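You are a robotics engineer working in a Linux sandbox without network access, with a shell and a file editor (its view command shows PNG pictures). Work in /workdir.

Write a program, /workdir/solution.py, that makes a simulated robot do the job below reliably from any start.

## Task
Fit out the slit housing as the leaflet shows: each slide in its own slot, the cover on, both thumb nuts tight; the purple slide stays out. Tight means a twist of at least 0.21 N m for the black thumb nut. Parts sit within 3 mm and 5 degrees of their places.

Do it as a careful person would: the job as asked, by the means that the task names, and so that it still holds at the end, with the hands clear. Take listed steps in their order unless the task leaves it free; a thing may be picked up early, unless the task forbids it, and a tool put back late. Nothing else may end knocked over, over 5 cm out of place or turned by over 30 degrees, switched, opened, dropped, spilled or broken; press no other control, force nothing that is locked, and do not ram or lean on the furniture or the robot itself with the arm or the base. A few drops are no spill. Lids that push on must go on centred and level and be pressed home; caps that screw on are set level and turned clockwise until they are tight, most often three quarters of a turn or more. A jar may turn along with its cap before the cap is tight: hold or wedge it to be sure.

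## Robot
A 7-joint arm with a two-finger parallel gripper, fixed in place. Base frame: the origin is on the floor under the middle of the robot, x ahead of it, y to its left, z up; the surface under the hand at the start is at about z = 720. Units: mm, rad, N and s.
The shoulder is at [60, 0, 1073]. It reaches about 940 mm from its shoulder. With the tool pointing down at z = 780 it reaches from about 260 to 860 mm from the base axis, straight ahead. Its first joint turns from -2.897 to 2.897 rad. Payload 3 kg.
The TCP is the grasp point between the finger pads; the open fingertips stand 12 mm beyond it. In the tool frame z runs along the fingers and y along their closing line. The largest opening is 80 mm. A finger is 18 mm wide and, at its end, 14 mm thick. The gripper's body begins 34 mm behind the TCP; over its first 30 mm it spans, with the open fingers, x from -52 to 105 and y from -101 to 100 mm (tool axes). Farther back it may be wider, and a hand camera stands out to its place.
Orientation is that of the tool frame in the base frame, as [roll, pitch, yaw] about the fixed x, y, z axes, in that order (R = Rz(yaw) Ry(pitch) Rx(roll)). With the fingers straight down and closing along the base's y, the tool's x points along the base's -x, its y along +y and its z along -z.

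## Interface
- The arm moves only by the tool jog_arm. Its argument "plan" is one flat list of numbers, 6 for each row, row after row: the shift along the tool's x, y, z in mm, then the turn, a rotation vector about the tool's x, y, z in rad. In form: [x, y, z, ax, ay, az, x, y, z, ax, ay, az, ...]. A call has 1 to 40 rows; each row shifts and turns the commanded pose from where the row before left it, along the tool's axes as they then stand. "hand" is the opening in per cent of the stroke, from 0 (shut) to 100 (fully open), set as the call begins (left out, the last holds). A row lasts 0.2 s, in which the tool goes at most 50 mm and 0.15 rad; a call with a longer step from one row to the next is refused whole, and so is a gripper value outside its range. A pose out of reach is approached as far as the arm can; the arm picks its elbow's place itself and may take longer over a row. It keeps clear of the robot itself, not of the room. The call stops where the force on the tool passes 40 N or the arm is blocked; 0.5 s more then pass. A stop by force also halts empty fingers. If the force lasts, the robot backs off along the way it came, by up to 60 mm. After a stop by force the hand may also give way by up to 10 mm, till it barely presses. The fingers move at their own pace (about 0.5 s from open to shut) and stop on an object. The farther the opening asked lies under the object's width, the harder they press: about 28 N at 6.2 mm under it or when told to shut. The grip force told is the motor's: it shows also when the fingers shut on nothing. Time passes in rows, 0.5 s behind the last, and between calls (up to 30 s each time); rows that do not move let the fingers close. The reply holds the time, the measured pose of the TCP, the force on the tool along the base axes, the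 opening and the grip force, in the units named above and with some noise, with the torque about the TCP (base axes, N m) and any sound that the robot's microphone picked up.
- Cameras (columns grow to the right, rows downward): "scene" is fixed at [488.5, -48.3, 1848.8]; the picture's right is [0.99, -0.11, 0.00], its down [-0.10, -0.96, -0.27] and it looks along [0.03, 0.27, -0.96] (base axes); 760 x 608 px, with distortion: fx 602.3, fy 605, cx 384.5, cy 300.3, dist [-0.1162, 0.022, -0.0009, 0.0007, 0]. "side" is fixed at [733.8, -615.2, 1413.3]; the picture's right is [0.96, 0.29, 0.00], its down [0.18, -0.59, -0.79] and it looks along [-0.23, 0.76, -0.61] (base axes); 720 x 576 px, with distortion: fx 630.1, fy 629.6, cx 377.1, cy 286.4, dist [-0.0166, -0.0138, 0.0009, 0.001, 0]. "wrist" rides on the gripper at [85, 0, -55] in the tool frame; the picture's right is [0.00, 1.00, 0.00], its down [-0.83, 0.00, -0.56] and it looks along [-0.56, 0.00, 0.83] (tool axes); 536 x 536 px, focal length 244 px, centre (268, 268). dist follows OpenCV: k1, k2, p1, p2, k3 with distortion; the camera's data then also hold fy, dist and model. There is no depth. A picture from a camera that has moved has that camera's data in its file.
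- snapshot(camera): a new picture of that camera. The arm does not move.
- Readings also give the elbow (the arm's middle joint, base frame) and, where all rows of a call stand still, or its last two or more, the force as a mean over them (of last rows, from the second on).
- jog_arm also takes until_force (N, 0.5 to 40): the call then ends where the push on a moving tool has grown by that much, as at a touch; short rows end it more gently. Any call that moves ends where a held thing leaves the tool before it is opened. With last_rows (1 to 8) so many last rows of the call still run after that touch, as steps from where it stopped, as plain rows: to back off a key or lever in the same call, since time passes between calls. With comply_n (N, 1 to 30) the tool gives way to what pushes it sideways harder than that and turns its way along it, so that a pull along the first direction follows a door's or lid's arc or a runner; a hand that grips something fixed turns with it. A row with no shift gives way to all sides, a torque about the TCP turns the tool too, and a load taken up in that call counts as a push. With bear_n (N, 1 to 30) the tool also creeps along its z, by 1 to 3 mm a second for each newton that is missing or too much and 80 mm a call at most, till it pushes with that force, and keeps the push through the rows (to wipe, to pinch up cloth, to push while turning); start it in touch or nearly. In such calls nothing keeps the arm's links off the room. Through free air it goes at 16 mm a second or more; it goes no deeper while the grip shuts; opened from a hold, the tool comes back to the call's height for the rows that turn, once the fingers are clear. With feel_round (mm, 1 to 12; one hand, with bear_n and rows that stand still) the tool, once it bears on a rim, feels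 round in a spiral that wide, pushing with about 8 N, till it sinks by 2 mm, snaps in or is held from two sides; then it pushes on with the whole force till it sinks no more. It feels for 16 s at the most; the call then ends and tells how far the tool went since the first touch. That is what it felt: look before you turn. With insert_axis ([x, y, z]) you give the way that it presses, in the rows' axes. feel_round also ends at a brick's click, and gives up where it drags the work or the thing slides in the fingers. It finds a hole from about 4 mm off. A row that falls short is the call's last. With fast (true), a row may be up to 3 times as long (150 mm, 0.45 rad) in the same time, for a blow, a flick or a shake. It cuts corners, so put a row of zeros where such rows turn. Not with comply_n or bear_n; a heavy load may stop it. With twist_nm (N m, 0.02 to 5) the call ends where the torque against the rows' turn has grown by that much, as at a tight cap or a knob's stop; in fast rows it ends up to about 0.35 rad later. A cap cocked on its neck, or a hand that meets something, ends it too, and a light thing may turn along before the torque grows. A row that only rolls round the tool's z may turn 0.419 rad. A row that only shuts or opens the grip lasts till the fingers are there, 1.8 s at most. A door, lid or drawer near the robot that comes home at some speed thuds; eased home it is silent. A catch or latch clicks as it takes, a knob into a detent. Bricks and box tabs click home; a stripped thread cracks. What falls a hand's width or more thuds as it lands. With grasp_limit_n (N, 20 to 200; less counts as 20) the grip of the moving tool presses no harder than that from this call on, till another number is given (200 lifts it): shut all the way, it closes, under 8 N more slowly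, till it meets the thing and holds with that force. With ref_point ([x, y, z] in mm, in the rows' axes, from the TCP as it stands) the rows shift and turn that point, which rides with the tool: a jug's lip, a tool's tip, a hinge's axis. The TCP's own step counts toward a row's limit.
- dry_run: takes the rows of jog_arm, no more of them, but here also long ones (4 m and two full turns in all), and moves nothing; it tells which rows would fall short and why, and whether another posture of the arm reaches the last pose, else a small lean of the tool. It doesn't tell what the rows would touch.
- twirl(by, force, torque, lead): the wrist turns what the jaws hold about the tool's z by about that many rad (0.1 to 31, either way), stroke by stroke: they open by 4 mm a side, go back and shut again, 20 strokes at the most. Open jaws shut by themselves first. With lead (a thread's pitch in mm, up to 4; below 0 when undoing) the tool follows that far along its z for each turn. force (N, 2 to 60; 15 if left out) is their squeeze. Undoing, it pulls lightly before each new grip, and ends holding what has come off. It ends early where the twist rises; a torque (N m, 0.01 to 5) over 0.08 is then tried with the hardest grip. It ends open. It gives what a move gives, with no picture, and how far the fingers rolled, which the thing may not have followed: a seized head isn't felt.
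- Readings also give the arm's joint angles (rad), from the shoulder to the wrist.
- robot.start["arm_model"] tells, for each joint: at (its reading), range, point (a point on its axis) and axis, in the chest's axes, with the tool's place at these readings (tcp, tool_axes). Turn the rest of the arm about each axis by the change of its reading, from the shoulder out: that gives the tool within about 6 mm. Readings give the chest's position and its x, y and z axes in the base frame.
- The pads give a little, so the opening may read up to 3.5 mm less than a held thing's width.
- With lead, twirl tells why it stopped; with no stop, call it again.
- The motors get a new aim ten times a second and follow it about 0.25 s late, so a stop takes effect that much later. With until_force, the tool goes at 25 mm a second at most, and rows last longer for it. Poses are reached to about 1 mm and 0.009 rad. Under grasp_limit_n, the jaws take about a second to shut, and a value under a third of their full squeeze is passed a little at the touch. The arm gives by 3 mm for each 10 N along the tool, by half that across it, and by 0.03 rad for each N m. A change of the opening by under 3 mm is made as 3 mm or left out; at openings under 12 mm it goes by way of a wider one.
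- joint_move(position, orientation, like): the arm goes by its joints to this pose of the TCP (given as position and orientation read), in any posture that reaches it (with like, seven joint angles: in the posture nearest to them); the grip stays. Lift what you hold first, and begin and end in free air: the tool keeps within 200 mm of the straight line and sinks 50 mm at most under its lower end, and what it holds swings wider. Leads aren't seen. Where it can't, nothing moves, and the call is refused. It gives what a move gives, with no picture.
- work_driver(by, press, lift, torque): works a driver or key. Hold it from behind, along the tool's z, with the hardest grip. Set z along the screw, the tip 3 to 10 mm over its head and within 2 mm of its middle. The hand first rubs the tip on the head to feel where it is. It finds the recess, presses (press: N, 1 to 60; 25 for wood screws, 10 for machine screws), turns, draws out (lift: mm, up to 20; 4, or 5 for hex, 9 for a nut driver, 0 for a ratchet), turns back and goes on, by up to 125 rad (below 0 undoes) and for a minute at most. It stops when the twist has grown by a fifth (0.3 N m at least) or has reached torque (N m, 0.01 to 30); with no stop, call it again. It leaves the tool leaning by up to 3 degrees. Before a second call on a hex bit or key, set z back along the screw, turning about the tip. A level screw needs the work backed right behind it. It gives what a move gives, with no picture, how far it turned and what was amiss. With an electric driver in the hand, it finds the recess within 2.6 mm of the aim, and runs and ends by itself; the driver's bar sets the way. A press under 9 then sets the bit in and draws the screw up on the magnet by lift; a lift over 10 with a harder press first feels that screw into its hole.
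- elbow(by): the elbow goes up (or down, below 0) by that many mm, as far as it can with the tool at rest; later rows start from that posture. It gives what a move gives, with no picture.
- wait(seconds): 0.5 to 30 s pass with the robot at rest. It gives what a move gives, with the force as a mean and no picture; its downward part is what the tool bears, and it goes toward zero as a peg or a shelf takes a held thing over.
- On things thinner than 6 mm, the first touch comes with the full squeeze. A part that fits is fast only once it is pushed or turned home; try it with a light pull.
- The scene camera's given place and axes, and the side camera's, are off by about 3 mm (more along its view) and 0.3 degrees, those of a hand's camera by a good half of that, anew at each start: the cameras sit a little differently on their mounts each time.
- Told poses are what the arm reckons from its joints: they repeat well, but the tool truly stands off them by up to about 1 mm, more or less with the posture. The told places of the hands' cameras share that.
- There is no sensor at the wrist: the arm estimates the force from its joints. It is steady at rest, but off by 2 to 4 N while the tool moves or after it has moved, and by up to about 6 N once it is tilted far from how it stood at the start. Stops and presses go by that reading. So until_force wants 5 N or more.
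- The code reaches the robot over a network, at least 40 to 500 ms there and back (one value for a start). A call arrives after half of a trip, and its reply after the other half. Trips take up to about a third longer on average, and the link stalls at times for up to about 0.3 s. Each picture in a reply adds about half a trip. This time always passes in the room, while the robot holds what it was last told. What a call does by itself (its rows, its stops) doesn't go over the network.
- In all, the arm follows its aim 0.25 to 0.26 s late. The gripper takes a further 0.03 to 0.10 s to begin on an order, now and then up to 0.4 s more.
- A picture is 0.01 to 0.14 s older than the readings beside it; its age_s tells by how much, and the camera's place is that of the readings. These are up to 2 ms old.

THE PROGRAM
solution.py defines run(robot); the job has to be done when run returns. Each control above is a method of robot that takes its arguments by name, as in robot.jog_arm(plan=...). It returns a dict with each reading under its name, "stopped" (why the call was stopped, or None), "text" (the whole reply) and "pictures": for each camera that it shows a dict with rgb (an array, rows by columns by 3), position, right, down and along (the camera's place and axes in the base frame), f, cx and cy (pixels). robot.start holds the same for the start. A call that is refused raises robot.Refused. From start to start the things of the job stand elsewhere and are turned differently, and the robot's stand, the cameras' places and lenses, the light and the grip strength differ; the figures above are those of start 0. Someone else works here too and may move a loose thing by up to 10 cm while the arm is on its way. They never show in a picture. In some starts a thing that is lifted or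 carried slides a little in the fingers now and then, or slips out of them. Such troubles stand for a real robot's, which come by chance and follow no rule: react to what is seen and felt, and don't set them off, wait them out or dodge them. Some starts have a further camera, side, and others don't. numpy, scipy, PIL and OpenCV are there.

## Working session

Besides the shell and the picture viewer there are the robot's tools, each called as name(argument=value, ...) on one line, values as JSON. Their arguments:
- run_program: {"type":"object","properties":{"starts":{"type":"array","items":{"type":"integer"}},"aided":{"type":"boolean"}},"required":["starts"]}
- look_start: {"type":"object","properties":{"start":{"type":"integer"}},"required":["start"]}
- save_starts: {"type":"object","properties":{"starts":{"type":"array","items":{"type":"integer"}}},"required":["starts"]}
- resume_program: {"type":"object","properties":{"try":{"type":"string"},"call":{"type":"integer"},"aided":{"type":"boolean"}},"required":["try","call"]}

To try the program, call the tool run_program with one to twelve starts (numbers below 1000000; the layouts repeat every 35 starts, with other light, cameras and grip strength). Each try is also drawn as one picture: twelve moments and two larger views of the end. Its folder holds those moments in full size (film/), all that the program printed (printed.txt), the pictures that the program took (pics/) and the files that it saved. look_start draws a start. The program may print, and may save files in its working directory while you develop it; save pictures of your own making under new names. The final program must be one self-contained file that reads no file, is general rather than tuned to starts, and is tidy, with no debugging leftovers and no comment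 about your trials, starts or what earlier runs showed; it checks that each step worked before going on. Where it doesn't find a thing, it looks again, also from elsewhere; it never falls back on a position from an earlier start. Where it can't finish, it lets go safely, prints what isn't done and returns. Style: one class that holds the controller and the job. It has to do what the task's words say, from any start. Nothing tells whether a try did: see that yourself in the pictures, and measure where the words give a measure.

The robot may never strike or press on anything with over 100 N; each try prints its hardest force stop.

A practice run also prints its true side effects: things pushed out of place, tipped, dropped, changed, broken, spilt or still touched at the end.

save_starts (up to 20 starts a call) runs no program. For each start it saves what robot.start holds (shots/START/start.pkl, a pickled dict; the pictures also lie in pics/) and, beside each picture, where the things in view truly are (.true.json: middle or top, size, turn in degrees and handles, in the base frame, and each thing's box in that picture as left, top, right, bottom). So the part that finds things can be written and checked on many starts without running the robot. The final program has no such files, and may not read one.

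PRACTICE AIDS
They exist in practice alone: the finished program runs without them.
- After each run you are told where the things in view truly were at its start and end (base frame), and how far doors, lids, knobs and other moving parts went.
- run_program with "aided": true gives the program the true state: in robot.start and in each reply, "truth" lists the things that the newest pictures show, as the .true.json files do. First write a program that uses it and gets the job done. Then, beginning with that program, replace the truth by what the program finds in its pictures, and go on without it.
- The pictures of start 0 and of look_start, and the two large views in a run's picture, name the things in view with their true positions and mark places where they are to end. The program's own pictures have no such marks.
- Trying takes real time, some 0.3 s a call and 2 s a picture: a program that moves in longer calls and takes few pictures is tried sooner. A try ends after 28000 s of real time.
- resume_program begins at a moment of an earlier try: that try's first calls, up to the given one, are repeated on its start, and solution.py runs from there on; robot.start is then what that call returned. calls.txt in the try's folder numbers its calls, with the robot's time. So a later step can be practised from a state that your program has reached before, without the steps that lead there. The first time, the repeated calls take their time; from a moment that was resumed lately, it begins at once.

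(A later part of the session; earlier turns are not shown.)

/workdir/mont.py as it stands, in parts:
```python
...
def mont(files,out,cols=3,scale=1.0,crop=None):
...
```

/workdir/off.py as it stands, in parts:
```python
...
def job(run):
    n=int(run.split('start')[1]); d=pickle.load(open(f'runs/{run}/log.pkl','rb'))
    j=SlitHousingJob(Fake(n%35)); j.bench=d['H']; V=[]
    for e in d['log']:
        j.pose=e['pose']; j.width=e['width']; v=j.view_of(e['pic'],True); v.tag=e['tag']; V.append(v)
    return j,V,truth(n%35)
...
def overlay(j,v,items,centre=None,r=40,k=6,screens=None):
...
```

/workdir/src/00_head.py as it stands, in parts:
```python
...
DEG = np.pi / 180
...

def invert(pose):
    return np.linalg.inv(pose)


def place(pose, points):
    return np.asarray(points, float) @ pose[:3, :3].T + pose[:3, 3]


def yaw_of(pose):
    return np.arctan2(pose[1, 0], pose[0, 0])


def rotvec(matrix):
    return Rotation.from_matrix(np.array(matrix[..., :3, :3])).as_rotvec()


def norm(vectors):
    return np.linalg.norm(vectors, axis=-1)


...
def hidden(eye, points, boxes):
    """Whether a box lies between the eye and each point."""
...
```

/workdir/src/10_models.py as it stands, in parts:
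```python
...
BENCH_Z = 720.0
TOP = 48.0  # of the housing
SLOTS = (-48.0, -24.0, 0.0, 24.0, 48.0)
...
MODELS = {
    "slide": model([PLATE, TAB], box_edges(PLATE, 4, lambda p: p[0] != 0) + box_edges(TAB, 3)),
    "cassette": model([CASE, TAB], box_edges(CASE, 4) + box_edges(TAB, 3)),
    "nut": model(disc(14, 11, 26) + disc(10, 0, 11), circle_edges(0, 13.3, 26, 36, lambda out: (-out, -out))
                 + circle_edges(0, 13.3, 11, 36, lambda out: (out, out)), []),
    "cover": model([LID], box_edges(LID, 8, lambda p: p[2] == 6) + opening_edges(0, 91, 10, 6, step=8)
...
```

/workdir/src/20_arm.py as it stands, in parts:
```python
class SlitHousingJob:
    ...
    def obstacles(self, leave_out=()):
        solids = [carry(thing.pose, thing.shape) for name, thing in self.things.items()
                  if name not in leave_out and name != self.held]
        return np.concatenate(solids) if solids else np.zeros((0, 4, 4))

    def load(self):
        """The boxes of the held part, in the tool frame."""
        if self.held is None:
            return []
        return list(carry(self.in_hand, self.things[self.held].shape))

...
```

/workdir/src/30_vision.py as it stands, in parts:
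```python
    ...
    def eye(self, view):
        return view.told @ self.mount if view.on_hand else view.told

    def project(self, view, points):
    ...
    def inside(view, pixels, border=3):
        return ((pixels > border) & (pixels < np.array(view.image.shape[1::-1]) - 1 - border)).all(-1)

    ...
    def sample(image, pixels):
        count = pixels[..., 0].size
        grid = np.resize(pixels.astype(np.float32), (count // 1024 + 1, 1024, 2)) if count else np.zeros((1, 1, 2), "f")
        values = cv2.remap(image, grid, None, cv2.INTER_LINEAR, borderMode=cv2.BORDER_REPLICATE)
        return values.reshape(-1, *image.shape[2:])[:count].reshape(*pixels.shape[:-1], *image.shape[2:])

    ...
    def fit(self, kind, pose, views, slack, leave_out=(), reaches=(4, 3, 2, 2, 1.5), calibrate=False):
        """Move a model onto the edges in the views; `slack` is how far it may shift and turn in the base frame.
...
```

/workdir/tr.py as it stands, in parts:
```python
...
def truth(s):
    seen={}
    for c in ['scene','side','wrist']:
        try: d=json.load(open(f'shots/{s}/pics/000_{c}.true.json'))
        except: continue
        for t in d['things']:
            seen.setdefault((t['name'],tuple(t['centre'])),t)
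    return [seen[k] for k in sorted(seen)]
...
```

```bash
cd /workdir; cat src/20_arm.py src/30_vision.py
```

```text
class SlitHousingJob:
    """The robot's controller and the job."""

    def __init__(self, robot):
        self.robot = robot
        self.things = {}
        self.held = None
        self.bench = None
        self.grey = None
        self.mount = np.eye(4)  # the true camera frame in the told one
        self.opening = 80.0
        self.note(robot.start)
        self.aim = self.pose
        model = robot.start["arm_model"]
        axes, origin = np.array(robot.start["chest axes"]), np.array(robot.start["chest position"])
        self.rest = np.array(model["at"])
        self.low, self.high = np.array(model["range"]).T
        self.pivots = np.array(model["point"]) @ axes + origin
        self.axes = np.array(model["axis"]) @ axes
        self.axes /= norm(self.axes)[:, None]
        self.tool = shift(*(np.array(model["tcp"]) @ axes + origin)) @ turn(
            rotvec((np.array(model["tool_axes"]) @ axes).T))

    # ------------------------------------------------------------ kinematics

    def forward(self, joints):
        """Tool poses, joint pivots and joint axes for rows of joint angles."""
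        count = len(joints)
        rot, origin = np.tile(np.eye(3), (count, 1, 1)), np.zeros((count, 3))
        pivots, axes = np.zeros((count, 7, 3)), np.zeros((count, 7, 3))
        for i, (pivot, axis) in enumerate(zip(self.pivots, self.axes)):
            pivots[:, i], axes[:, i] = rot @ pivot + origin, rot @ axis
            angle = (joints[:, i] - self.rest[i])[:, None, None]
            cross = np.cross(np.eye(3), axis)
            rot = rot @ (np.eye(3) + np.sin(angle) * cross + (1 - np.cos(angle)) * cross @ cross)
            origin = pivots[:, i] - rot @ pivot
        poses = np.tile(np.eye(4), (count, 1, 1))
        poses[:, :3, :3], poses[:, :3, 3] = rot, origin
        return poses @ self.tool, pivots, axes

    def solve(self, goals, joints, rounds=45, ease=0.25):
        """Joint angles for the goal poses, from these seeds; also which goals were reached."""
        joints = np.array(joints, float)
        goals = np.broadcast_to(goals, (len(joints), 4, 4))
        middle, span = (self.high + self.low) / 2, (self.high - self.low) / 2
        for left in range(rounds, -1, -1):
            poses, pivots, axes = self.forward(joints)
            error = np.hstack([(goals[:, :3, 3] - poses[:, :3, 3]) / 300,
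                               rotvec(goals[:, :3, :3] @ poses[:, :3, :3].transpose(0, 2, 1))])
            if not left:
                return joints, norm(error) < 0.003
            columns = np.concatenate([np.cross(axes, poses[:, None, :3, 3] - pivots) / 300, axes], 2)
            rows = columns.transpose(0, 2, 1)
            drift = -ease * (left > 8) * ((joints - middle) / span) ** 5
            drift[:, 2] -= 0.2 * ease * (left > 8) * joints[:, 2]
            wanted = error[..., None] - rows @ drift[..., None]
            step = drift + (columns @ np.linalg.solve(rows @ columns + 1e-3 * np.eye(6), wanted))[..., 0]
            step /= np.maximum(1, abs(step).max(1, keepdims=True) / 0.4)
            joints = np.clip(joints + step, self.low + 0.04, self.high - 0.04)

    def strain(self, joints):
        """How awkward a posture is: near its joints' ends, stretched, or with the elbow out."""
        room = np.minimum(joints - self.low, self.high - joints)
        return ((np.maximum(0, 0.45 - room) ** 2).sum(-1) * 12 + 0.3 * joints[..., 2] ** 2
                + 0.08 * joints[..., 4] ** 2 + 6 * np.maximum(0, 0.9 - joints[..., 3]) ** 2)

    def posture(self, poses, leave_out=(), seed=None):
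        """The best posture at the first pose from which the arm passes through the others."""
        offset = poses[0][:3, 3] - self.pivots[0]
        bearing = np.arctan2(offset[1], offset[0])
        seeds = [[bearing + swing, 0.4, -swing, 2.0, roll, 0.7, spin] for swing, roll, spin in
                 itertools.product((-0.6, 0, 0.6), (-1.2, 0, 1.2), (-2.6, -0.8, 1.0))]
        first, good = self.solve(poses[0], seeds if seed is None else [seed])
        first = joints = first[good]
        cost = np.zeros(len(first))
        for pose in poses:
            if not len(first):
                return None, np.inf
            after, good = self.solve(pose, joints, 14, 0.1)
            good &= (abs(after - joints).max(1) < 1.2) & (self.link_gaps(after, leave_out) > 5)
            first, joints, cost = first[good], after[good], np.maximum(cost, self.strain(after))[good]
        if not len(first):
            return None, np.inf
        best = np.argmin(cost + 0.02 * abs(first - self.joints).sum(1))
        return first[best], cost[best]

    # ------------------------------------------------------------ clearance

    @staticmethod
    def fingers(opening):
        inner = opening / 2
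        return [part for s in (-1, 1) for part in (
            box(-9, 9, s * inner, s * (inner + 14), -12, TIP),
            box(-10, 10, s * (inner + 2), s * (inner + 21), -22, -12),
            box(-11, 11, s * (inner + 4), s * (inner + 27), -36, -22))]

    def obstacles(self, leave_out=()):
        solids = [carry(thing.pose, thing.shape) for name, thing in self.things.items()
                  if name not in leave_out and name != self.held]
        return np.concatenate(solids) if solids else np.zeros((0, 4, 4))

    def load(self):
        """The boxes of the held part, in the tool frame."""
        if self.held is None:
            return []
        return list(carry(self.in_hand, self.things[self.held].shape))

    def gaps(self, poses, boxes, leave_out=()):
        """Least gap between the things and these boxes of the tool, at each pose."""
        return box_gaps(carry(np.array(poses), boxes), self.obstacles(leave_out))

    def link_gaps(self, joints, leave_out=()):
        """Least gap between the things and the forearm and wrist, taken as balls."""
        poses, pivots, axes = self.forward(joints)
        elbow, wrist, across = pivots[:, 3], pivots[:, 5], axes[:, 5]
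        balls = [wrist + s * across for s in (-45, 0, 55)] + [poses[:, :3, 3] - 215 * poses[:, :3, 2]]
        balls += [elbow + s * (wrist - elbow) for s in (0, 0.25, 0.5, 0.75)]
        radii = np.array([62, 62, 62, 58, 95, 95, 95, 100])
        gaps = point_gaps(np.stack(balls, 1), self.obstacles(leave_out)) - radii[:, None]
        return gaps.min((1, 2), initial=100)

    # ------------------------------------------------------------ motion

    def note(self, reply):
        self.reply = reply
        self.pose = shift(*reply["position"])
        self.pose[:3, :3] = Rotation.from_euler("xyz", reply["orientation"]).as_matrix()
        self.joints = np.array(reply["joint angles"])
        self.width = reply["width"]
        if reply["stopped"]:
            self.aim = self.pose

    def rows(self, goal, pace):
        distance, angle = apart(self.aim, goal)
        count = int(np.clip(np.ceil(max(distance / pace, angle / min(0.12, pace / 100))), 1, 40))
        stations = [blend(self.aim, goal, i / count) for i in range(count + 1)]
        steps = [invert(a) @ b for a, b in zip(stations, stations[1:])]
        return [float(v) for step in steps for v in (*step[:3, 3], *rotvec(step))]

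    def line(self, goal, pace=20.0, **options):
        """Move the tool along a straight line; tells why it stopped, if it did."""
        plan = self.rows(goal, pace)
        self.aim = goal
        self.note(self.robot.jog_arm(plan=plan, **options))
        return self.reply["stopped"]

    def set_opening(self, opening, **options):
        self.opening = opening
        self.note(self.robot.jog_arm(plan=[0.0] * 18, hand=float(np.clip(opening / 0.8, 0, 100)), **options))

    def hop(self, pose, joints):
        self.aim = pose
        self.note(self.robot.joint_move(
            position=[float(v) for v in pose[:3, 3]], like=[float(v) for v in joints],
            orientation=[float(v) for v in Rotation.from_matrix(pose[:3, :3]).as_euler("xyz")]))
        return self.reply["stopped"]

    def route(self, goal, joints):
        """Stations of a low, free way to the goal pose in the given posture."""
        solids = HAND + self.fingers(self.opening) + self.load()
        count = int(max(2, np.ceil(abs(joints - self.joints).max() / 0.7),
                        np.ceil(apart(self.pose, goal)[0] / 170)))
        inward = -self.bench[:3, 1]
        detours = sorted(itertools.product((0, 30, 60, 100, 160, 240, 320), (0, 60, 130)), key=sum)
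        for (up, back), steep in itertools.product(detours, (False, True)):
            if steep and not up:
                continue
            shares = np.linspace(0, 1, count + 1)
            shares = shares if steep else shares[1:-1]
            seeds = self.joints + shares[:, None] * (joints - self.joints)
            poses = self.forward(seeds)[0]
            poses[:, :3, 3] = self.pose[:3, 3] + shares[:, None] * (goal - self.pose)[:3, 3] + up * Z + back * inward
            stations, good = self.solve(poses, seeds, 25, 0.1)
            if not good.all():
                poses = self.forward(stations)[0]
            stations = np.vstack([self.joints, stations, joints])
            if abs(np.diff(stations, axis=0)).max() > 1.1:
                continue
            fine = np.vstack([np.linspace(a, b, 14) for a, b in zip(stations, stations[1:])])
            gaps = np.minimum(self.gaps(self.forward(fine)[0], solids), self.link_gaps(fine))
            ends = np.minimum(gaps[0] - 2 + np.arange(len(gaps)), gaps[-1] - 2 + np.arange(len(gaps))[::-1])
            if (gaps > np.minimum(15, ends)).all():
                return list(zip([*poses, goal], stations[1:]))
        return None

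    def travel(self, goal, joints=None):
        """Go through free air to the goal pose."""
        if joints is None:
            joints = self.posture([goal])[0]
        stations = None if joints is None else self.route(goal, joints)
        if stations is None:
            raise RuntimeError("there is no free way for the arm")
        for pose, station in stations:
            if self.hop(pose, station):
                raise RuntimeError("a move was stopped: " + self.reply["stopped"])

    # ------------------------------------------------------------ pictures

    def view_of(self, picture, on_hand):
        told = shift(*picture["position"])
        told[:3, :3] = Rotation.from_matrix(
            np.array([picture["right"], picture["down"], picture["along"]]).T).as_matrix()
        image = cv2.GaussianBlur(np.asarray(picture["rgb"], np.float32), (0, 0), 0.6)
        view = SimpleNamespace(
            told=told, on_hand=on_hand, image=image, tool=self.pose, dist=picture.get("dist"),
            focal=np.array([picture["f"], picture.get("fy", picture["f"])]),
            centre=np.array([picture["cx"], picture["cy"]]) - 0.5,
            hand=carry(self.pose, HAND[:1] + self.fingers(max(0.0, self.width))))
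        self.balance(view)
        return view

    def balance(self, view):
        """Scale the colours so that the bench reads 1, 1, 1."""
        if self.bench is None:
            grey = np.median(view.image.reshape(-1, 3), axis=0)
        else:
            spots = place(self.bench, [(x, y, 0) for x in range(-500, 520, 12) for y in range(-130, 250, 12)])
            screens = np.concatenate([view.hand, self.obstacles(["bench", "unknown"])])
            spots = spots[self.inside(view, self.project(view, spots))]
            spots = spots[~hidden(self.eye(view)[:3, 3], spots, screens)]
            enough = len(spots) > 60 or self.grey is None
            grey = np.median(self.sample(view.image, self.project(view, spots)), axis=0) if enough else self.grey
            self.grey = grey if self.grey is None else self.grey
        view.rgb = view.image / np.maximum(grey, 20).astype(np.float32)

    def snap(self):
        return self.view_of(self.robot.snapshot(camera="wrist")["pictures"]["wrist"], True)

    def eye(self, view):
        return view.told @ self.mount if view.on_hand else view.told

    def project(self, view, points):
        local = place(invert(self.eye(view)), points)
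        depth = local[..., 2:]
        plane = np.where(depth > 1, local[..., :2] / np.maximum(depth, 1), 9.0)
        if view.dist is not None:
            k1, k2, p1, p2, k3 = view.dist
            x, y = np.moveaxis(np.clip(plane, -1.3, 1.3), -1, 0)
            rr = x * x + y * y
            gain = 1 + rr * (k1 + rr * (k2 + rr * k3))
            plane = np.stack([x * gain + 2 * p1 * x * y + p2 * (rr + 2 * x * x),
                              y * gain + p1 * (rr + 2 * y * y) + 2 * p2 * x * y], -1)
        return plane * view.focal + view.centre

    @staticmethod
    def inside(view, pixels, border=3):
        return ((pixels > border) & (pixels < np.array(view.image.shape[1::-1]) - 1 - border)).all(-1)

    @staticmethod
    def sample(image, pixels):
        count = pixels[..., 0].size
        grid = np.resize(pixels.astype(np.float32), (count // 1024 + 1, 1024, 2)) if count else np.zeros((1, 1, 2), "f")
        values = cv2.remap(image, grid, None, cv2.INTER_LINEAR, borderMode=cv2.BORDER_REPLICATE)
        return values.reshape(-1, *image.shape[2:])[:count].reshape(*pixels.shape[:-1], *image.shape[2:])

    # ------------------------------------------------------------ fitting models to edges

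    def seen_edges(self, view, kind, pose, screens):
        """The model's edge points that this view can show."""
        edges, eye = MODELS[kind].edges, self.eye(view)[:3, 3]
        points = place(pose, edges[:, 0])
        toward = (eye - points) @ pose[:3, :3]
        facing = np.einsum("nj,nkj->nk", toward / norm(toward)[:, None], edges[:, 2:4]).max(1) > 0.02
        good = facing & self.inside(view, self.project(view, points))
        screens = np.concatenate([screens, view.hand, carry(pose, MODELS[kind].screens)])
        good[good] = ~hidden(eye, points[good], screens)
        return edges[good]

    def match(self, view, edges, pose, reach):
        """Search across each edge point: its place, normal in the picture, miss in pixels and contrast."""
        points = place(pose, edges[:, 0])
        pixels = self.project(view, points)
        along = self.project(view, points + edges[:, 1] @ pose[:3, :3].T) - pixels
        normals = along[:, ::-1] * (1, -1) / np.maximum(norm(along), 1e-6)[:, None]
        side = ((self.project(view, points + edges[:, 4] @ pose[:3, :3].T) - pixels) * normals).sum(1)
        offsets = np.arange(-reach - 1.5, reach + 2, 0.5)
        profile = self.sample(view.rgb, pixels[:, None] + offsets[:, None] * normals[:, None])
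        change = (profile[:, 2:] - profile[:, :-2]) / (0.35 + 0.65 * profile[:, 1:-1].mean(2, keepdims=True))
        light = change.mean(2)
        strength = np.hypot(light, 1.5 * norm(change - light[..., None]))
        sided = norm(edges[:, 4]) > 0
        strength[sided] = np.maximum(0, -light * np.sign(side)[:, None])[sided]
        before, peak, after = strength[:, :-2], strength[:, 1:-1], strength[:, 2:]
        offsets = offsets[2:-2]
        merit = (peak >= before) * (peak >= after) * peak / (peak + 0.15) * np.exp(-(offsets / (reach + 0.5)) ** 2)
        best = np.arange(len(points)), merit.argmax(1)
        bend = np.minimum(before[best] + after[best] - 2 * peak[best], -1e-6)
        miss = offsets[best[1]] + np.clip(0.25 * (before[best] - after[best]) / bend, -0.5, 0.5)
        contrast = np.where(merit[best] > 0, peak[best] ** 2 / (peak[best] ** 2 + 0.04 ** 2), 0)
        return points, normals, miss, contrast

    def fit(self, kind, pose, views, slack, leave_out=(), reaches=(4, 3, 2, 2, 1.5), calibrate=False):
        """Move a model onto the edges in the views; `slack` is how far it may shift and turn in the base frame.

        Gives the pose and the share of the model's edges that were met.
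        """
        screens = self.obstacles(["bench", "unknown", *leave_out])
        seen = [(view, self.seen_edges(view, kind, pose, screens)) for view in views]
        seen = [(view, edges) for view, edges in seen if len(edges) >= 8]
        if not seen:
            return pose, 0.0
        stiffness = 1 / np.r_[slack, [1.5] * 3 + [0.003] * 3 if calibrate else [1e-6] * 6] ** 2
        moved = np.r_[np.zeros(6), calibrate * self.mount[:3, 3], calibrate * rotvec(self.mount)]
        for reach in reaches:
            matrix, vector, met = np.diag(stiffness), -stiffness * moved, []
            middle = place(pose, MODELS[kind].edges[:, 0].mean(0))
            for view, edges in seen:
                points, normals, miss, contrast = self.match(view, edges, pose, reach)
                eye = self.eye(view)
                local = place(invert(eye), points)
                slope = np.c_[normals, -(normals * local[:, :2]).sum(1) / local[:, 2]] * view.focal[0] / local[:, 2:]
                world = slope @ eye[:3, :3].T
                rows = np.c_[world, np.cross(points - middle, world), -slope, -np.cross(local, slope)]
                weight = contrast / (1 + (miss / (0.3 * reach)) ** 2)
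                matrix += rows.T * weight @ rows
                vector += rows.T * weight @ miss
                met.append(contrast * np.exp(-(miss / max(1.0, view.focal[0] / local[:, 2].mean() * 0.7)) ** 2))
            step = np.linalg.solve(matrix, vector)
            moved += step
            pose = shift(*(middle + step[:3])) @ turn(step[3:6]) @ shift(*-middle) @ pose
            if calibrate:
                self.mount = self.mount @ shift(*step[6:9]) @ turn(step[9:])
        met = np.concatenate(met)
        return pose, met.sum() / (len(met) + 6)
```

```bash
cd /workdir; cat dev_survey.py off.py t1.py tr.py coarse.py mont.py build.sh; ls runs
```

```text
import numpy as np, cv2, json
class Cam:
    def __init__(s,d,rgb=None):
        s.p=np.array(d['position'],float); R=np.array([d['right'],d['down'],d['along']],float)
        u,_,vt=np.linalg.svd(R); s.R=u@vt
        s.f=d['f']; s.fy=d.get('fy',s.f); s.cx=d['cx']; s.cy=d['cy']; s.dist=np.array(d['dist'],float) if 'dist' in d else None
        s.rgb=rgb if rgb is not None else d.get('rgb')
    def proj(s,P):
        q=(np.asarray(P,float)-s.p)@s.R.T; x=q[...,0]/q[...,2]; y=q[...,1]/q[...,2]
        if s.dist is not None:
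            k1,k2,p1,p2,k3=s.dist; r=x*x+y*y; g=1+r*(k1+r*(k2+r*k3))
            x,y=x*g+2*p1*x*y+p2*(r+2*x*x),y*g+p1*(r+2*y*y)+2*p2*x*y
        o=np.stack([s.f*x+s.cx-.5,s.fy*y+s.cy-.5],-1); o[q[...,2]<=0]=-1e4
        return o
    def ray(s,uv):
        uv=np.asarray(uv,float); xy=np.stack([(uv[...,0]+.5-s.cx)/s.f,(uv[...,1]+.5-s.cy)/s.fy],-1)
        if s.dist is not None: xy=cv2.undistortPoints(xy.reshape(-1,1,2),np.eye(3),s.dist).reshape(xy.shape)
        return np.concatenate([xy,np.ones_like(xy[...,:1])],-1)@s.R
    def hit(s,uv,z):
        d=s.ray(uv); return s.p+d*((z-s.p[2])/d[...,2])[...,None]
    def ortho(s,o,ex,ey,xr,yr,res):
        xs=np.arange(xr[0],xr[1],res); ys=np.arange(yr[1],yr[0],-res)
        P=np.asarray(o,float)+xs[None,:,None]*np.asarray(ex)+ys[:,None,None]*np.asarray(ey)
        m=s.proj(P).astype(np.float32)
        return cv2.remap(s.rgb,m[...,0],m[...,1],cv2.INTER_CUBIC)
def load(f):
    return Cam(json.load(open(f+'.json')),cv2.imread(f+'.png')[...,::-1].copy())
def tri(obs):
    A=np.zeros((3,3));b=np.zeros(3)
    for c,uv in obs:
        d=c.ray(uv);d/=np.linalg.norm(d);M=np.eye(3)-np.outer(d,d);A+=M;b+=M@c.p
    X=np.linalg.solve(A,b); return X,[np.round(c.proj(X[None])[0]-uv,1) for c,uv in obs]

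import pickle
def greenness(rgb):
    f=cv2.GaussianBlur(rgb.astype(np.float32),(0,0),0.8)+8
    return np.log(f[...,1])-0.5*(np.log(f[...,0])+np.log(f[...,2]))
def find_housing(c):
    res=3.
    im=c.ortho([0,0,768],[1,0,0],[0,1,0],(-400,1100),(-950,950),res)
    g=greenness(im); g=np.clip((g-np.median(g[im.sum(-1)>0]))/0.1,0,1)
    best=(0,)
    for a in np.radians(np.arange(0,180,2)):
        xs=np.arange(-60,61)*res; X,Y=np.meshgrid(xs,-xs); u=X*np.cos(a)+Y*np.sin(a); v=-X*np.sin(a)+Y*np.cos(a)
        inner=(abs(u)<145)&(abs(v)<30); ring=(abs(u)<175)&(abs(v)<65)&~((abs(u)<150)&(abs(v)<35))
        k=inner/inner.sum()-ring/ring.sum()
        s=cv2.filter2D(g,-1,k.astype(np.float32)); i=np.unravel_index(s.argmax(),s.shape)
        if s[i]>best[0]: best=(s[i],-400+i[1]*res,950-i[0]*res,a)
    sc,x,y,a=best
    if -np.sin(a)*x+np.cos(a)*y<0: a-=np.pi
    return sc,x,y,a

def run(robot):
    j=SlitHousingJob(robot); NS=SimpleNamespace
    sc,x,y,a=find_housing(Cam(robot.start['pictures']['scene'])); H=flat(x,y,720,a); j.bench=H
    j.things['bench']=NS(pose=H,shape=[box(-700,700,-170,900,-40,80),box(-260,290,0,320,-100,0,shift(0,45,0)@turn(60*DEG*X))])
    log=[]
    def snap(tag):
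        s=robot.snapshot(camera='wrist'); log.append(dict(tag=tag,pose=j.pose,width=j.width,pic=s['pictures']['wrist'],truth=s.get('truth'),joints=j.joints))
    def view(x,y,h,yaw,tilt=-CAMERA_TILT):
        R=turn(yaw*Z)@turn(-tilt*Y)@DOWN
        return H@shift(x,y,h)@R@shift(-85,0,55)
    j.set_opening(80)
    for x,y,h,yaw in [(-390,120,270,0),(-330,-20,290,0),(-190,30,300,0),(-50,10,290,0),(100,10,290,0),(330,10,300,np.pi),(190,10,300,np.pi),(50,10,290,np.pi),(-100,10,290,np.pi)]:
        T=view(x,y,h,yaw)
        q,c=j.posture([T]); t0=j.reply['clock']
        if q is None: print('no posture',x); continue
        try: j.travel(T,q)
        except Exception as e: print('fail',x,e); continue
        snap('survey')
    try:
        j.travel(H@shift(130,-20,135)@turn(np.pi/2*Z)@turn(-0.2*Y)@DOWN); snap('leaflet')
    except Exception as e: print('fail leaflet',e)
    pickle.dump(dict(H=H,log=log),open('log.pkl','wb'))
    if STEPS:
      for k in range(8):
        if k<3: j.note(robot.wait(seconds=0.5))
        else: j.line(shift(0.3,0,0)@j.aim)
        p=robot.snapshot(camera='wrist')['pictures']['wrist']
        print(np.round(j.aim[:3,3],2),j.reply['position'],j.reply['orientation'],p['position'],p['along'],j.reply['ft_force'])
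STEPS=False
import pickle,glob,json,numpy as np,cv2,importlib
from core import *
from mont import mont
from tr import truth
np.set_printoptions(precision=2,suppress=True,linewidth=170)
class Fake:
    def __init__(s,n): s.start=pickle.load(open(f'shots/{n}/start.pkl','rb'))
def job(run):
    n=int(run.split('start')[1]); d=pickle.load(open(f'runs/{run}/log.pkl','rb'))
    j=SlitHousingJob(Fake(n%35)); j.bench=d['H']; V=[]
    for e in d['log']:
        j.pose=e['pose']; j.width=e['width']; v=j.view_of(e['pic'],True); v.tag=e['tag']; V.append(v)
    return j,V,truth(n%35)
def tpose(t):
    R=turn(t['yaw']*DEG*Z)@turn(t['tilt']*DEG*Y); return shift(*t['centre'])@R@shift(0,0,-t['size'][2]/2)
def overlay(j,v,items,centre=None,r=40,k=6,screens=None):
    if centre is None: x0=y0=0; im=v.image
    else:
        u=j.project(v,np.array([centre]))[0]; x0,y0=int(u[0])-r,int(u[1])-r
        im=cv2.copyMakeBorder(v.image,600,600,600,600,0)[y0+600:y0+600+2*r,x0+600:x0+600+2*r]
    im=cv2.resize(np.clip(im,0,255).astype(np.uint8)[...,::-1],None,fx=k,fy=k,interpolation=cv2.INTER_CUBIC)
    for kind,pose in items:
        if not len(MODELS[kind].edges): continue
        e=j.seen_edges(v,kind,pose,np.zeros((0,4,4)))
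        for u in j.project(v,place(pose,e[:,0])): cv2.circle(im,(int((u[0]-x0+.5)*k),int((u[1]-y0+.5)*k)),1 if k>2 else 0,(255,0,255),-1)
    return im
from off import *
for n in range(12):
    j,V,T=job(f'009_start{n}')
    H=j.bench
    for it in range(2):
        H,sc=j.fit('housing',H,V,[10,10,.5,1e-4,1e-4,.05],reaches=(6,5,4,3,2,1.5,1.5) if it==0 else (2,1.5,1.5),calibrate=True)
    per=[j.fit('housing',H,[v],[10,10,1e-3,1e-4,1e-4,.05],reaches=(2,1.5,1.5)) for v in V]
    print(n,H[:3,3],round(yaw_of(H)/DEG,2),round(sc,2),j.mount[:3,3],rotvec(j.mount)/DEG,len(V),' '.join('%.1f,%.1f'%tuple((invert(H)@p)[:2,3]) for p,s in per if s>.3))
    if n==1: mont([overlay(j,V[i],[('housing',H)],place(H,[x,0,48]),80,4) for i,x in ((4,0),(7,100),(9,100))],'v/a.png',3)
import json,sys,numpy as np
def truth(s):
    seen={}
    for c in ['scene','side','wrist']:
        try: d=json.load(open(f'shots/{s}/pics/000_{c}.true.json'))
        except: continue
        for t in d['things']:
            seen.setdefault((t['name'],tuple(t['centre'])),t)
    return [seen[k] for k in sorted(seen)]
if __name__=='__main__':
  import pickle
  for s in range(35):
    T=truth(s); d=pickle.load(open(f'shots/{s}/start.pkl','rb'))
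    out=[]
    for t in T:
        n=t['name'].split()[0][:3]; r=np.hypot(t['centre'][0]-60,t['centre'][1])
        if t['name']=='slide block': n='BLK'
        if t['name']=='cover rest': continue
        out.append(f"{n}{r:.0f}"+(f"(t{t['tilt']},z{t['centre'][2]:.0f})" if t['tilt'] not in (0,83) or (t['tilt']==0 and n in('yel','gre','red','blu','whi')) else ''))
    print(s,list(d['pictures']) if len(d['pictures'])!=3 else '',[round(x) for x in d['position']],' '.join(out))
from cam import *
import pickle
def greenness(rgb):
    f=cv2.GaussianBlur(rgb.astype(np.float32),(0,0),0.8)+8
    return np.log(f[...,1])-0.5*(np.log(f[...,0])+np.log(f[...,2]))
def find_housing(c):
    res=3.
    im=c.ortho([0,0,768],[1,0,0],[0,1,0],(-400,1100),(-950,950),res)
    g=greenness(im); g=np.clip((g-np.median(g[im.sum(-1)>0]))/0.1,0,1)
    best=(0,)
    for a in np.radians(np.arange(0,180,2)):
        xs=np.arange(-60,61)*res; X,Y=np.meshgrid(xs,-xs); u=X*np.cos(a)+Y*np.sin(a); v=-X*np.sin(a)+Y*np.cos(a)
        inner=(abs(u)<145)&(abs(v)<30); ring=(abs(u)<175)&(abs(v)<65)&~((abs(u)<150)&(abs(v)<35))
        k=inner/inner.sum()-ring/ring.sum()
        s=cv2.filter2D(g,-1,k.astype(np.float32)); i=np.unravel_index(s.argmax(),s.shape)
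        if s[i]>best[0]: best=(s[i],-400+i[1]*res,950-i[0]*res,a)
    sc,x,y,a=best
    if -np.sin(a)*x+np.cos(a)*y<0: a-=np.pi
    return sc,x,y,a
if __name__=='__main__':
    H={}
    for s in range(35):
        d=pickle.load(open(f'shots/{s}/start.pkl','rb'))
        r=find_housing(Cam(d['pictures']['scene'])); H[s]=r
        sc,x,y,a=r; ex=np.array([np.cos(a),np.sin(a)]); ey=np.array([-ex[1],ex[0]]); q=np.array([60-x,-y])
        print(s,round(sc,2),x,y,round(np.degrees(a)),'shoulder in H',np.round([q@ex,q@ey]),end=' | ' if s%2==0 else '\n')
    pickle.dump(H,open('H.pkl','wb'))
import cv2,sys,numpy as np
def mont(files,out,cols=3,scale=1.0,crop=None):
    ims=[]
    for f in files:
        im=cv2.imread(f) if isinstance(f,str) else f
        if crop: im=im[crop[1]:crop[3],crop[0]:crop[2]]
        im=cv2.resize(im,None,fx=scale,fy=scale,interpolation=cv2.INTER_CUBIC if scale>1 else cv2.INTER_AREA)
        if isinstance(f,str): cv2.putText(im,f.split('/')[-1][:-4],(3,14),0,0.5,(0,0,255),1)
        ims.append(im)
    h=max(i.shape[0] for i in ims);w=max(i.shape[1] for i in ims)
    ims=[cv2.copyMakeBorder(i,0,h-i.shape[0],0,w-i.shape[1],0) for i in ims]
    while len(ims)%cols: ims.append(np.zeros_like(ims[0]))
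    cv2.imwrite(out,np.vstack([np.hstack(ims[i:i+cols]) for i in range(0,len(ims),cols)]))
if __name__=='__main__':
    mont(sys.argv[4:],sys.argv[1],int(sys.argv[2]),float(sys.argv[3]))
cat src/*.py > core.py
002_start1
004_start1
005_start31
006_start31
007_start31
008_start11
009_start0
009_start1
009_start10
009_start11
009_start2
009_start3
009_start4
009_start5
009_start6
009_start7
009_start8
009_start9
```

View /workdir/start0/pics/000_side.png

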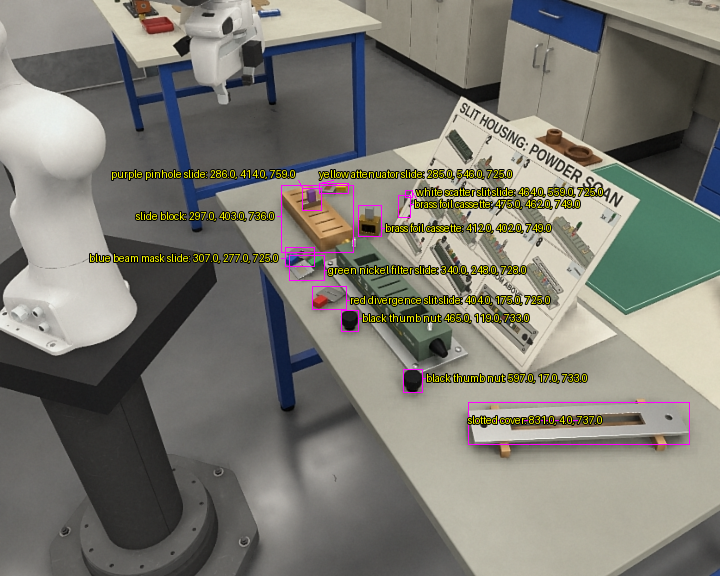

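```bash
cd /workdir; python3 -c "
from tr import *
for t in truth(0): print(t)
"; python3 - <<'E'
import pickle,cv2,numpy as np
from mont import mont
d=pickle.load(open('runs/009_start0/log.pkl','rb'))
mont([e['pic']['rgb'][...,::-1].copy() for e in d['log']],'v/a.png',4,0.9)
E
```

```text
{'name': 'black thumb nut', 'centre': [465.0, 119.0, 733.0], 'size': [28.0, 28.0, 26.0], 'yaw': 67.0, 'tilt': 0, 'foot_top_z': [720.0, 746.0], 'box': [357, 368, 372, 384]}
{'name': 'black thumb nut', 'centre': [597.0, 17.0, 733.0], 'size': [28.0, 28.0, 26.0], 'yaw': 156.0, 'tilt': 0, 'foot_top_z': [720.0, 746.0], 'box': [435, 417, 450, 432]}
{'name': 'blue beam mask slide', 'centre': [307.0, 277.0, 725.0], 'size': [12.0, 40.0, 59.0], 'yaw': -100.0, 'tilt': 83, 'foot_top_z': [716.0, 735.0], 'box': [264, 290, 288, 321]}
{'name': 'brass foil cassette', 'centre': [412.0, 402.0, 749.0], 'size': [22.0, 40.0, 59.0], 'yaw': -86.0, 'tilt': 0, 'foot_top_z': [720.0, 779.0], 'box': [312, 225, 335, 246]}
{'name': 'brass foil cassette', 'centre': [475.0, 462.0, 749.0], 'size': [22.0, 40.0, 59.0], 'yaw': -25.0, 'tilt': 0, 'foot_top_z': [720.0, 779.0], 'box': [343, 192, 362, 219]}
{'name': 'green nickel filter slide', 'centre': [340.0, 248.0, 728.0], 'size': [12.0, 40.0, 59.0], 'yaw': 48.0, 'tilt': 77, 'foot_top_z': [716.0, 740.0], 'box': [276, 302, 305, 336]}
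{'name': 'purple pinhole slide', 'centre': [286.0, 414.0, 759.0], 'size': [12.0, 40.0, 59.0], 'yaw': -45.0, 'tilt': 0, 'foot_top_z': [730.0, 789.0], 'box': [249, 223, 265, 243]}
{'name': 'red divergence slit slide', 'centre': [404.0, 175.0, 725.0], 'size': [12.0, 40.0, 59.0], 'yaw': -108.0, 'tilt': 83, 'foot_top_z': [716.0, 735.0], 'box': [318, 335, 343, 368]}
{'name': 'slide block', 'centre': [297.0, 403.0, 736.0], 'size': [200.0, 70.0, 32.0], 'yaw': -45.0, 'tilt': 0, 'foot_top_z': [720.0, 752.0], 'box': [215, 197, 316, 288]}
{'name': 'slotted cover', 'centre': [831.0, 4.0, 737.0], 'size': [290.0, 54.0, 6.0], 'yaw': 19.0, 'tilt': 0, 'foot_top_z': [734.0, 740.0], 'box': [493, 369, 643, 467]}
{'name': 'white scatter slit slide', 'centre': [464.0, 559.0, 725.0], 'size': [12.0, 40.0, 59.0], 'yaw': -84.0, 'tilt': 83, 'foot_top_z': [716.0, 735.0], 'box': [331, 151, 353, 179]}
{'name': 'yellow attenuator slide', 'centre': [285.0, 546.0, 725.0], 'size': [12.0, 40.0, 59.0], 'yaw': 3.0, 'tilt': 83, 'foot_top_z': [716.0, 735.0], 'box': [243, 171, 273, 192]}
```

View /workdir/v/a.png

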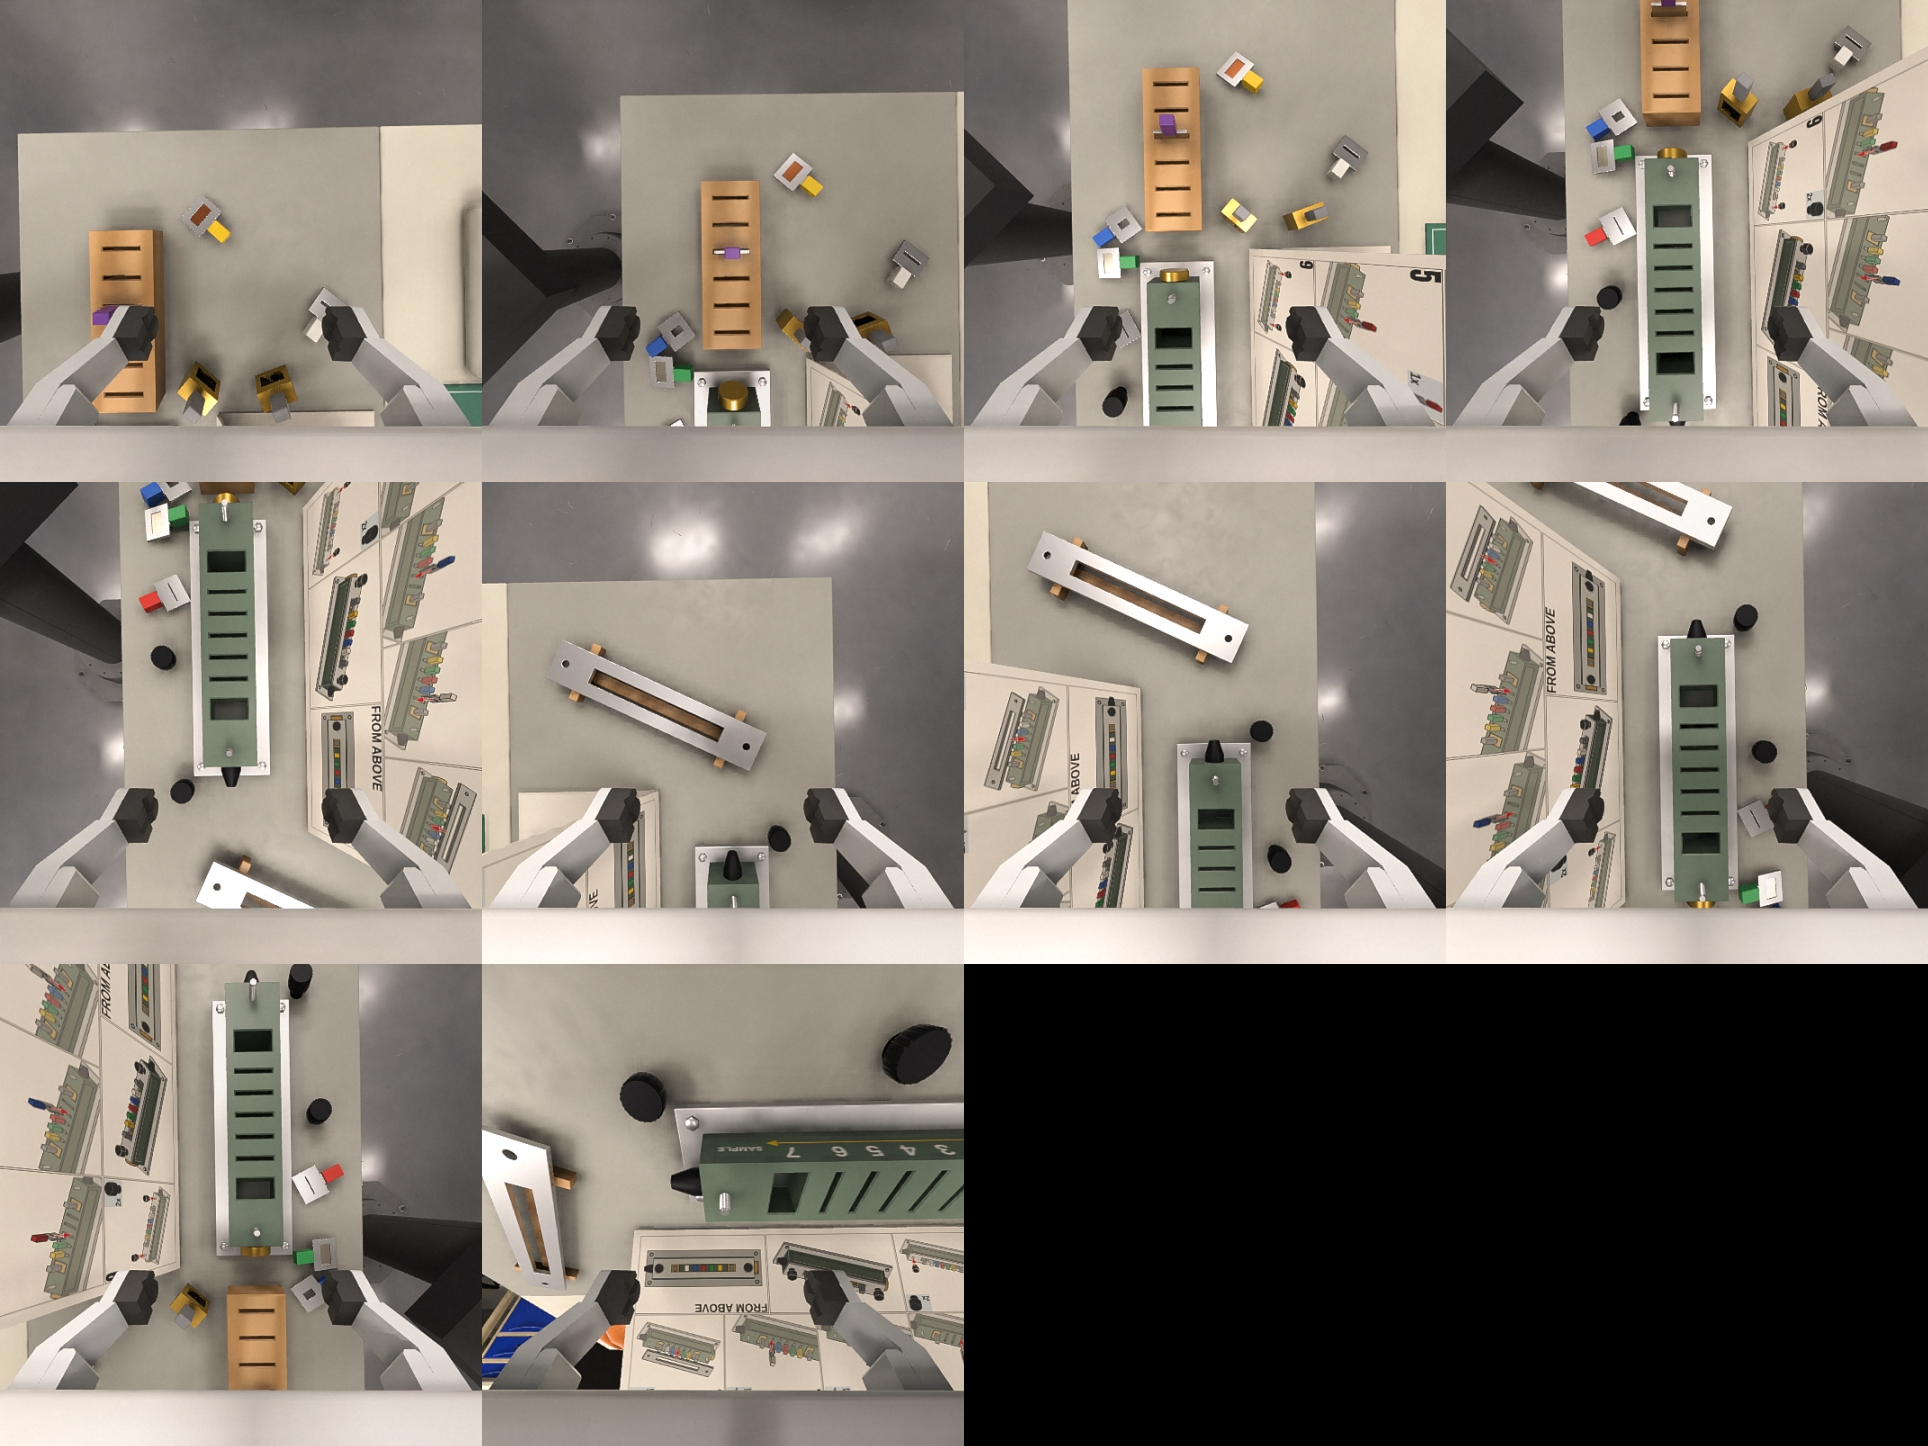

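```bash
cd /workdir; python3 - <<'E'
import re
s=open('src/30_vision.py').read()
s=s.replace('''        view.rgb = view.image / np.maximum(grey, 20).astype(np.float32)
''','''        view.rgb = view.image / np.maximum(grey, 20).astype(np.float32)
        level = 0.35 + 0.65 * view.rgb.mean(2, keepdims=True)
        slopes = [cv2.Sobel(view.rgb, -1, *order, scale=0.125) / level for order in ((1, 0), (0, 1))]
        dx, dy = [2 * slope - slope.mean(2, keepdims=True) for slope in slopes]
        power = (dx * dx + dy * dy).mean(2, keepdims=True)
        grain = np.dstack([(dx * dx - dy * dy).mean(2), 2 * (dx * dy).mean(2)]) / (power + 0.04 ** 2)
        view.grain = cv2.GaussianBlur(grain, (0, 0), 0.7)  # edge directions, as doubled angles
''')
s=s.replace('''    def match(self, view, edges''','''    def rate(self, kind, poses, views):
        """How well the model's edges run along edges in the views, for each of many poses."""
        edges, total, count = MODELS[kind].edges, np.zeros(len(poses)), np.full(len(poses), 10.0)
        turned = np.einsum("nij,mkj->knmi", poses[:, :3, :3], edges[:, :4], optimize=True)
        points = turned[0] + poses[:, None, :3, 3]
        for view in views:
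            toward = self.eye(view)[:3, 3] - points
            pixels = self.project(view, points)
            good = ((turned[2:] * toward).sum(-1).max(0) > 0) & self.inside(view, pixels)
            dx, dy = np.moveaxis(self.project(view, points + turned[1]) - pixels, -1, 0)
            grain = self.sample(view.grain, pixels)
            total += (good * (grain[..., 0] * (dy * dy - dx * dx) - 2 * grain[..., 1] * dx * dy)
                      / (dx * dx + dy * dy + 1e-9)).sum(1)
            count += good.sum(1)
        return total / count

    def showing(self, views, point, leave_out=(), most=4):
        """The views in which a point is in plain sight, the nearest first."""
        points, screens = np.array([point]), self.obstacles(["bench", "unknown", *leave_out])
        views = [view for view in views if self.inside(view, self.project(view, points), 12)[0]
                 and not hidden(self.eye(view)[:3, 3], points, np.concatenate([screens, view.hand]))[0]]
        return sorted(views, key=lambda view: norm(self.eye(view)[:3, 3] - point) / view.focal[0])[:most]

    def match(self, view, edges''')
open('src/30_vision.py','w').write(s)
s=open('src/00_head.py').read()
s=s.replace('''def invert(pose):''','''def spread(xs=(0,), ys=(0,), zs=(0,), yaws=(0,)):
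    """Level poses for all combinations of these places and turns."""
    x, y, z, yaw = np.array(list(itertools.product(xs, ys, zs, yaws)), float).T
    poses = np.tile(np.eye(4), (len(x), 1, 1))
    poses[:, :3, :3], poses[:, :3, 3] = Rotation.from_rotvec(yaw[:, None] * Z).as_matrix(), np.c_[x, y, z]
    return poses


def steps(reach, step):
    return np.arange(-round(reach / step), round(reach / step) + 1) * step


def invert(pose):''')
open('src/00_head.py','w').write(s)
s=open('src/20_arm.py').read()
s=s.replace('''        steps = [invert(a) @ b for a, b in zip(stations, stations[1:])]
        return [float(v) for step in steps for v''','''        moves = [invert(a) @ b for a, b in zip(stations, stations[1:])]
        return [float(v) for step in moves for v''')
open('src/20_arm.py','w').write(s)
E
sed -i 's/^TOP = 48.0/TOP = 50.0/' src/10_models.py; sh build.sh
cat > t1.py <<'E'
from off import *
import time
def housing(j,V):
    H=j.bench
    P=H@spread(steps(12,2),steps(12,2),yaws=steps(5,0.8)*DEG)
    r=j.rate('housing',P,j.showing(V,place(H,[0,0,TOP]),most=3)); H=P[r.argmax()]
    for it in range(2):
        H,sc=j.fit('housing',H,V,[10,10,1,1e-4,1e-4,.05],reaches=(3,2,2,1.5,1.5) if it==0 else (2,1.5,1.5),calibrate=True)
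    return H,sc,r.max()
if __name__=='__main__':
  for n in range(12):
    j,V,T=job(f'009_start{n}'); t=time.time(); H0=j.bench
    H,sc,r=housing(j,V)
    per=[j.fit('housing',H,[v],[10,10,1e-3,1e-4,1e-4,.05],reaches=(2,1.5,1.5)) for v in V]
    print(n,round(time.time()-t,1),(invert(H0)@H)[:3,3],round(yaw_of(invert(H0)@H)/DEG,2),round(r,2),round(sc,2),j.mount[:3,3],rotvec(j.mount)/DEG,' '.join('%.1f,%.1f'%tuple((invert(H)@p)[:2,3]) for p,s in per if s>.3))
    if n==1: mont([overlay(j,V[i],[('housing',H)],place(H,[x,0,48]),80,4) for i,x in ((4,0),(7,100),(9,100))],'v/a.png',3)
E
python3 t1.py
```

```text
0 0.7 [ 1.06 -4.32  0.45] 0.95 0.51 0.83 [ 0.28 -2.44 -1.68] [0.02 0.1  0.06] 0.2,0.3 0.0,-0.2 -0.0,-0.1 0.9,-0.0 0.0,0.1 0.0,0.1 0.1,0.0 -0.3,-0.1
1 0.6 [ 7.05 -0.37 -0.24] -0.94 0.65 0.83 [ 0.39  0.   -0.69] [ 0.09  0.24 -0.18] 0.4,0.0 0.0,-0.1 -0.1,-0.0 0.5,-0.0 0.0,0.1 -0.1,0.1 0.2,0.1 -0.3,-0.1
2 0.6 [-1.63  0.66 -0.51] 0.95 0.72 0.81 [-0.62 -1.64 -1.17] [-0.13  0.12  0.07] 0.0,-0.0 -0.0,-0.1 0.2,-0.1 1.1,0.0 -0.1,-0.0 -0.2,0.1 0.3,0.1 -0.3,-0.1
3 0.5 [ 3.62 -0.3   0.17] -0.98 0.61 0.77 [-0.78 -1.45 -0.5 ] [0.1  0.05 0.04] 0.1,-0.2 0.2,-0.0 -0.0,-0.2 0.6,-0.0 -0.3,0.3 0.5,-0.0 0.0,0.3 -0.5,-0.2
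4 0.6 [-6.8   4.32 -0.35] 0.98 0.44 0.63 [ 1.73 -1.09  1.96] [ 0.04  0.14 -0.04] 0.0,-0.2 0.2,0.1 -0.2,-0.1 0.0,0.0 -0.1,0.1 0.1,-0.0 -0.0,0.0
5 0.5 [3.82 6.67 0.73] -0.02 0.67 0.84 [ 0.92 -0.86 -0.59] [ 0.    0.1  -0.09] 0.2,-0.2 0.1,-0.0 -0.1,-0.1 0.8,-0.0 -0.1,0.0 -0.1,0.1 0.1,-0.1 -0.0,-0.0
6 0.5 [-1.21  0.21  0.13] 0.97 0.74 0.83 [-0.4  -0.43 -0.3 ] [ 0.06 -0.03 -0.03] 0.1,0.3 0.1,-0.3 -0.0,0.0 0.4,-0.0 -0.2,0.2 0.1,0.0 0.1,0.1 -0.2,-0.1
7 0.6 [-0.51  4.98  0.73] 1.0 0.62 0.84 [ 1.17  1.14 -0.25] [-0.11  0.13  0.09] 0.2,0.1 0.2,0.0 -0.2,-0.1 -0.0,0.2 0.0,0.1 0.0,-0.1 -0.1,-0.0
8 0.6 [ -3.53 -12.05  -0.17] -0.04 0.46 0.62 [-1.13  2.25 -2.04] [ 0.27  0.04 -0.1 ] 0.3,0.1 -0.1,-0.0 -0.1,0.1 -0.1,0.0 -0.1,-0.1 0.1,0.0
9 0.5 [ 7.47  3.93 -0.18] -0.98 0.75 0.76 [0.4 0.1 0.6] [-0.06  0.19  0.19] 0.1,-0.1 0.3,-0.1 -0.2,-0.1 0.8,-0.0 -0.2,0.0 -0.0,0.1 0.2,0.1 -0.2,-0.2
10 0.7 [8.18 8.97 0.74] -0.94 0.61 0.81 [-1.09 -0.44  1.84] [-0.2  -0.07 -0.04] 0.1,0.2 -0.1,-0.1 0.2,-0.1 0.8,-0.0 0.0,0.2 -0.1,0.1 0.2,0.1 -0.7,-0.2
11 0.6 [0.13 6.1  0.07] 1.94 0.52 0.84 [ 1.23 -2.    3.08] [ 0.09 -0.07  0.33] -0.7,0.0 0.2,-0.1 0.1,0.0 -0.2,0.1 -0.2,-0.0 -0.2,-0.1 -0.0,-0.1 0.0,0.0 0.2,0.0
```

```bash
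cd /workdir; cat > t2.py <<'E'
from t1 import *
ims=[]
for n in (4,8,1):
    j,V,T=job(f'009_start{n}'); H,sc,r=housing(j,V)
    for i in (3,4): ims.append(overlay(j,V[i],[('housing',H)],place(H,[0,0,48]),160,2))
mont(ims,'v/a.png',3)
E
python3 t2.py
```

```text
(no output)
```

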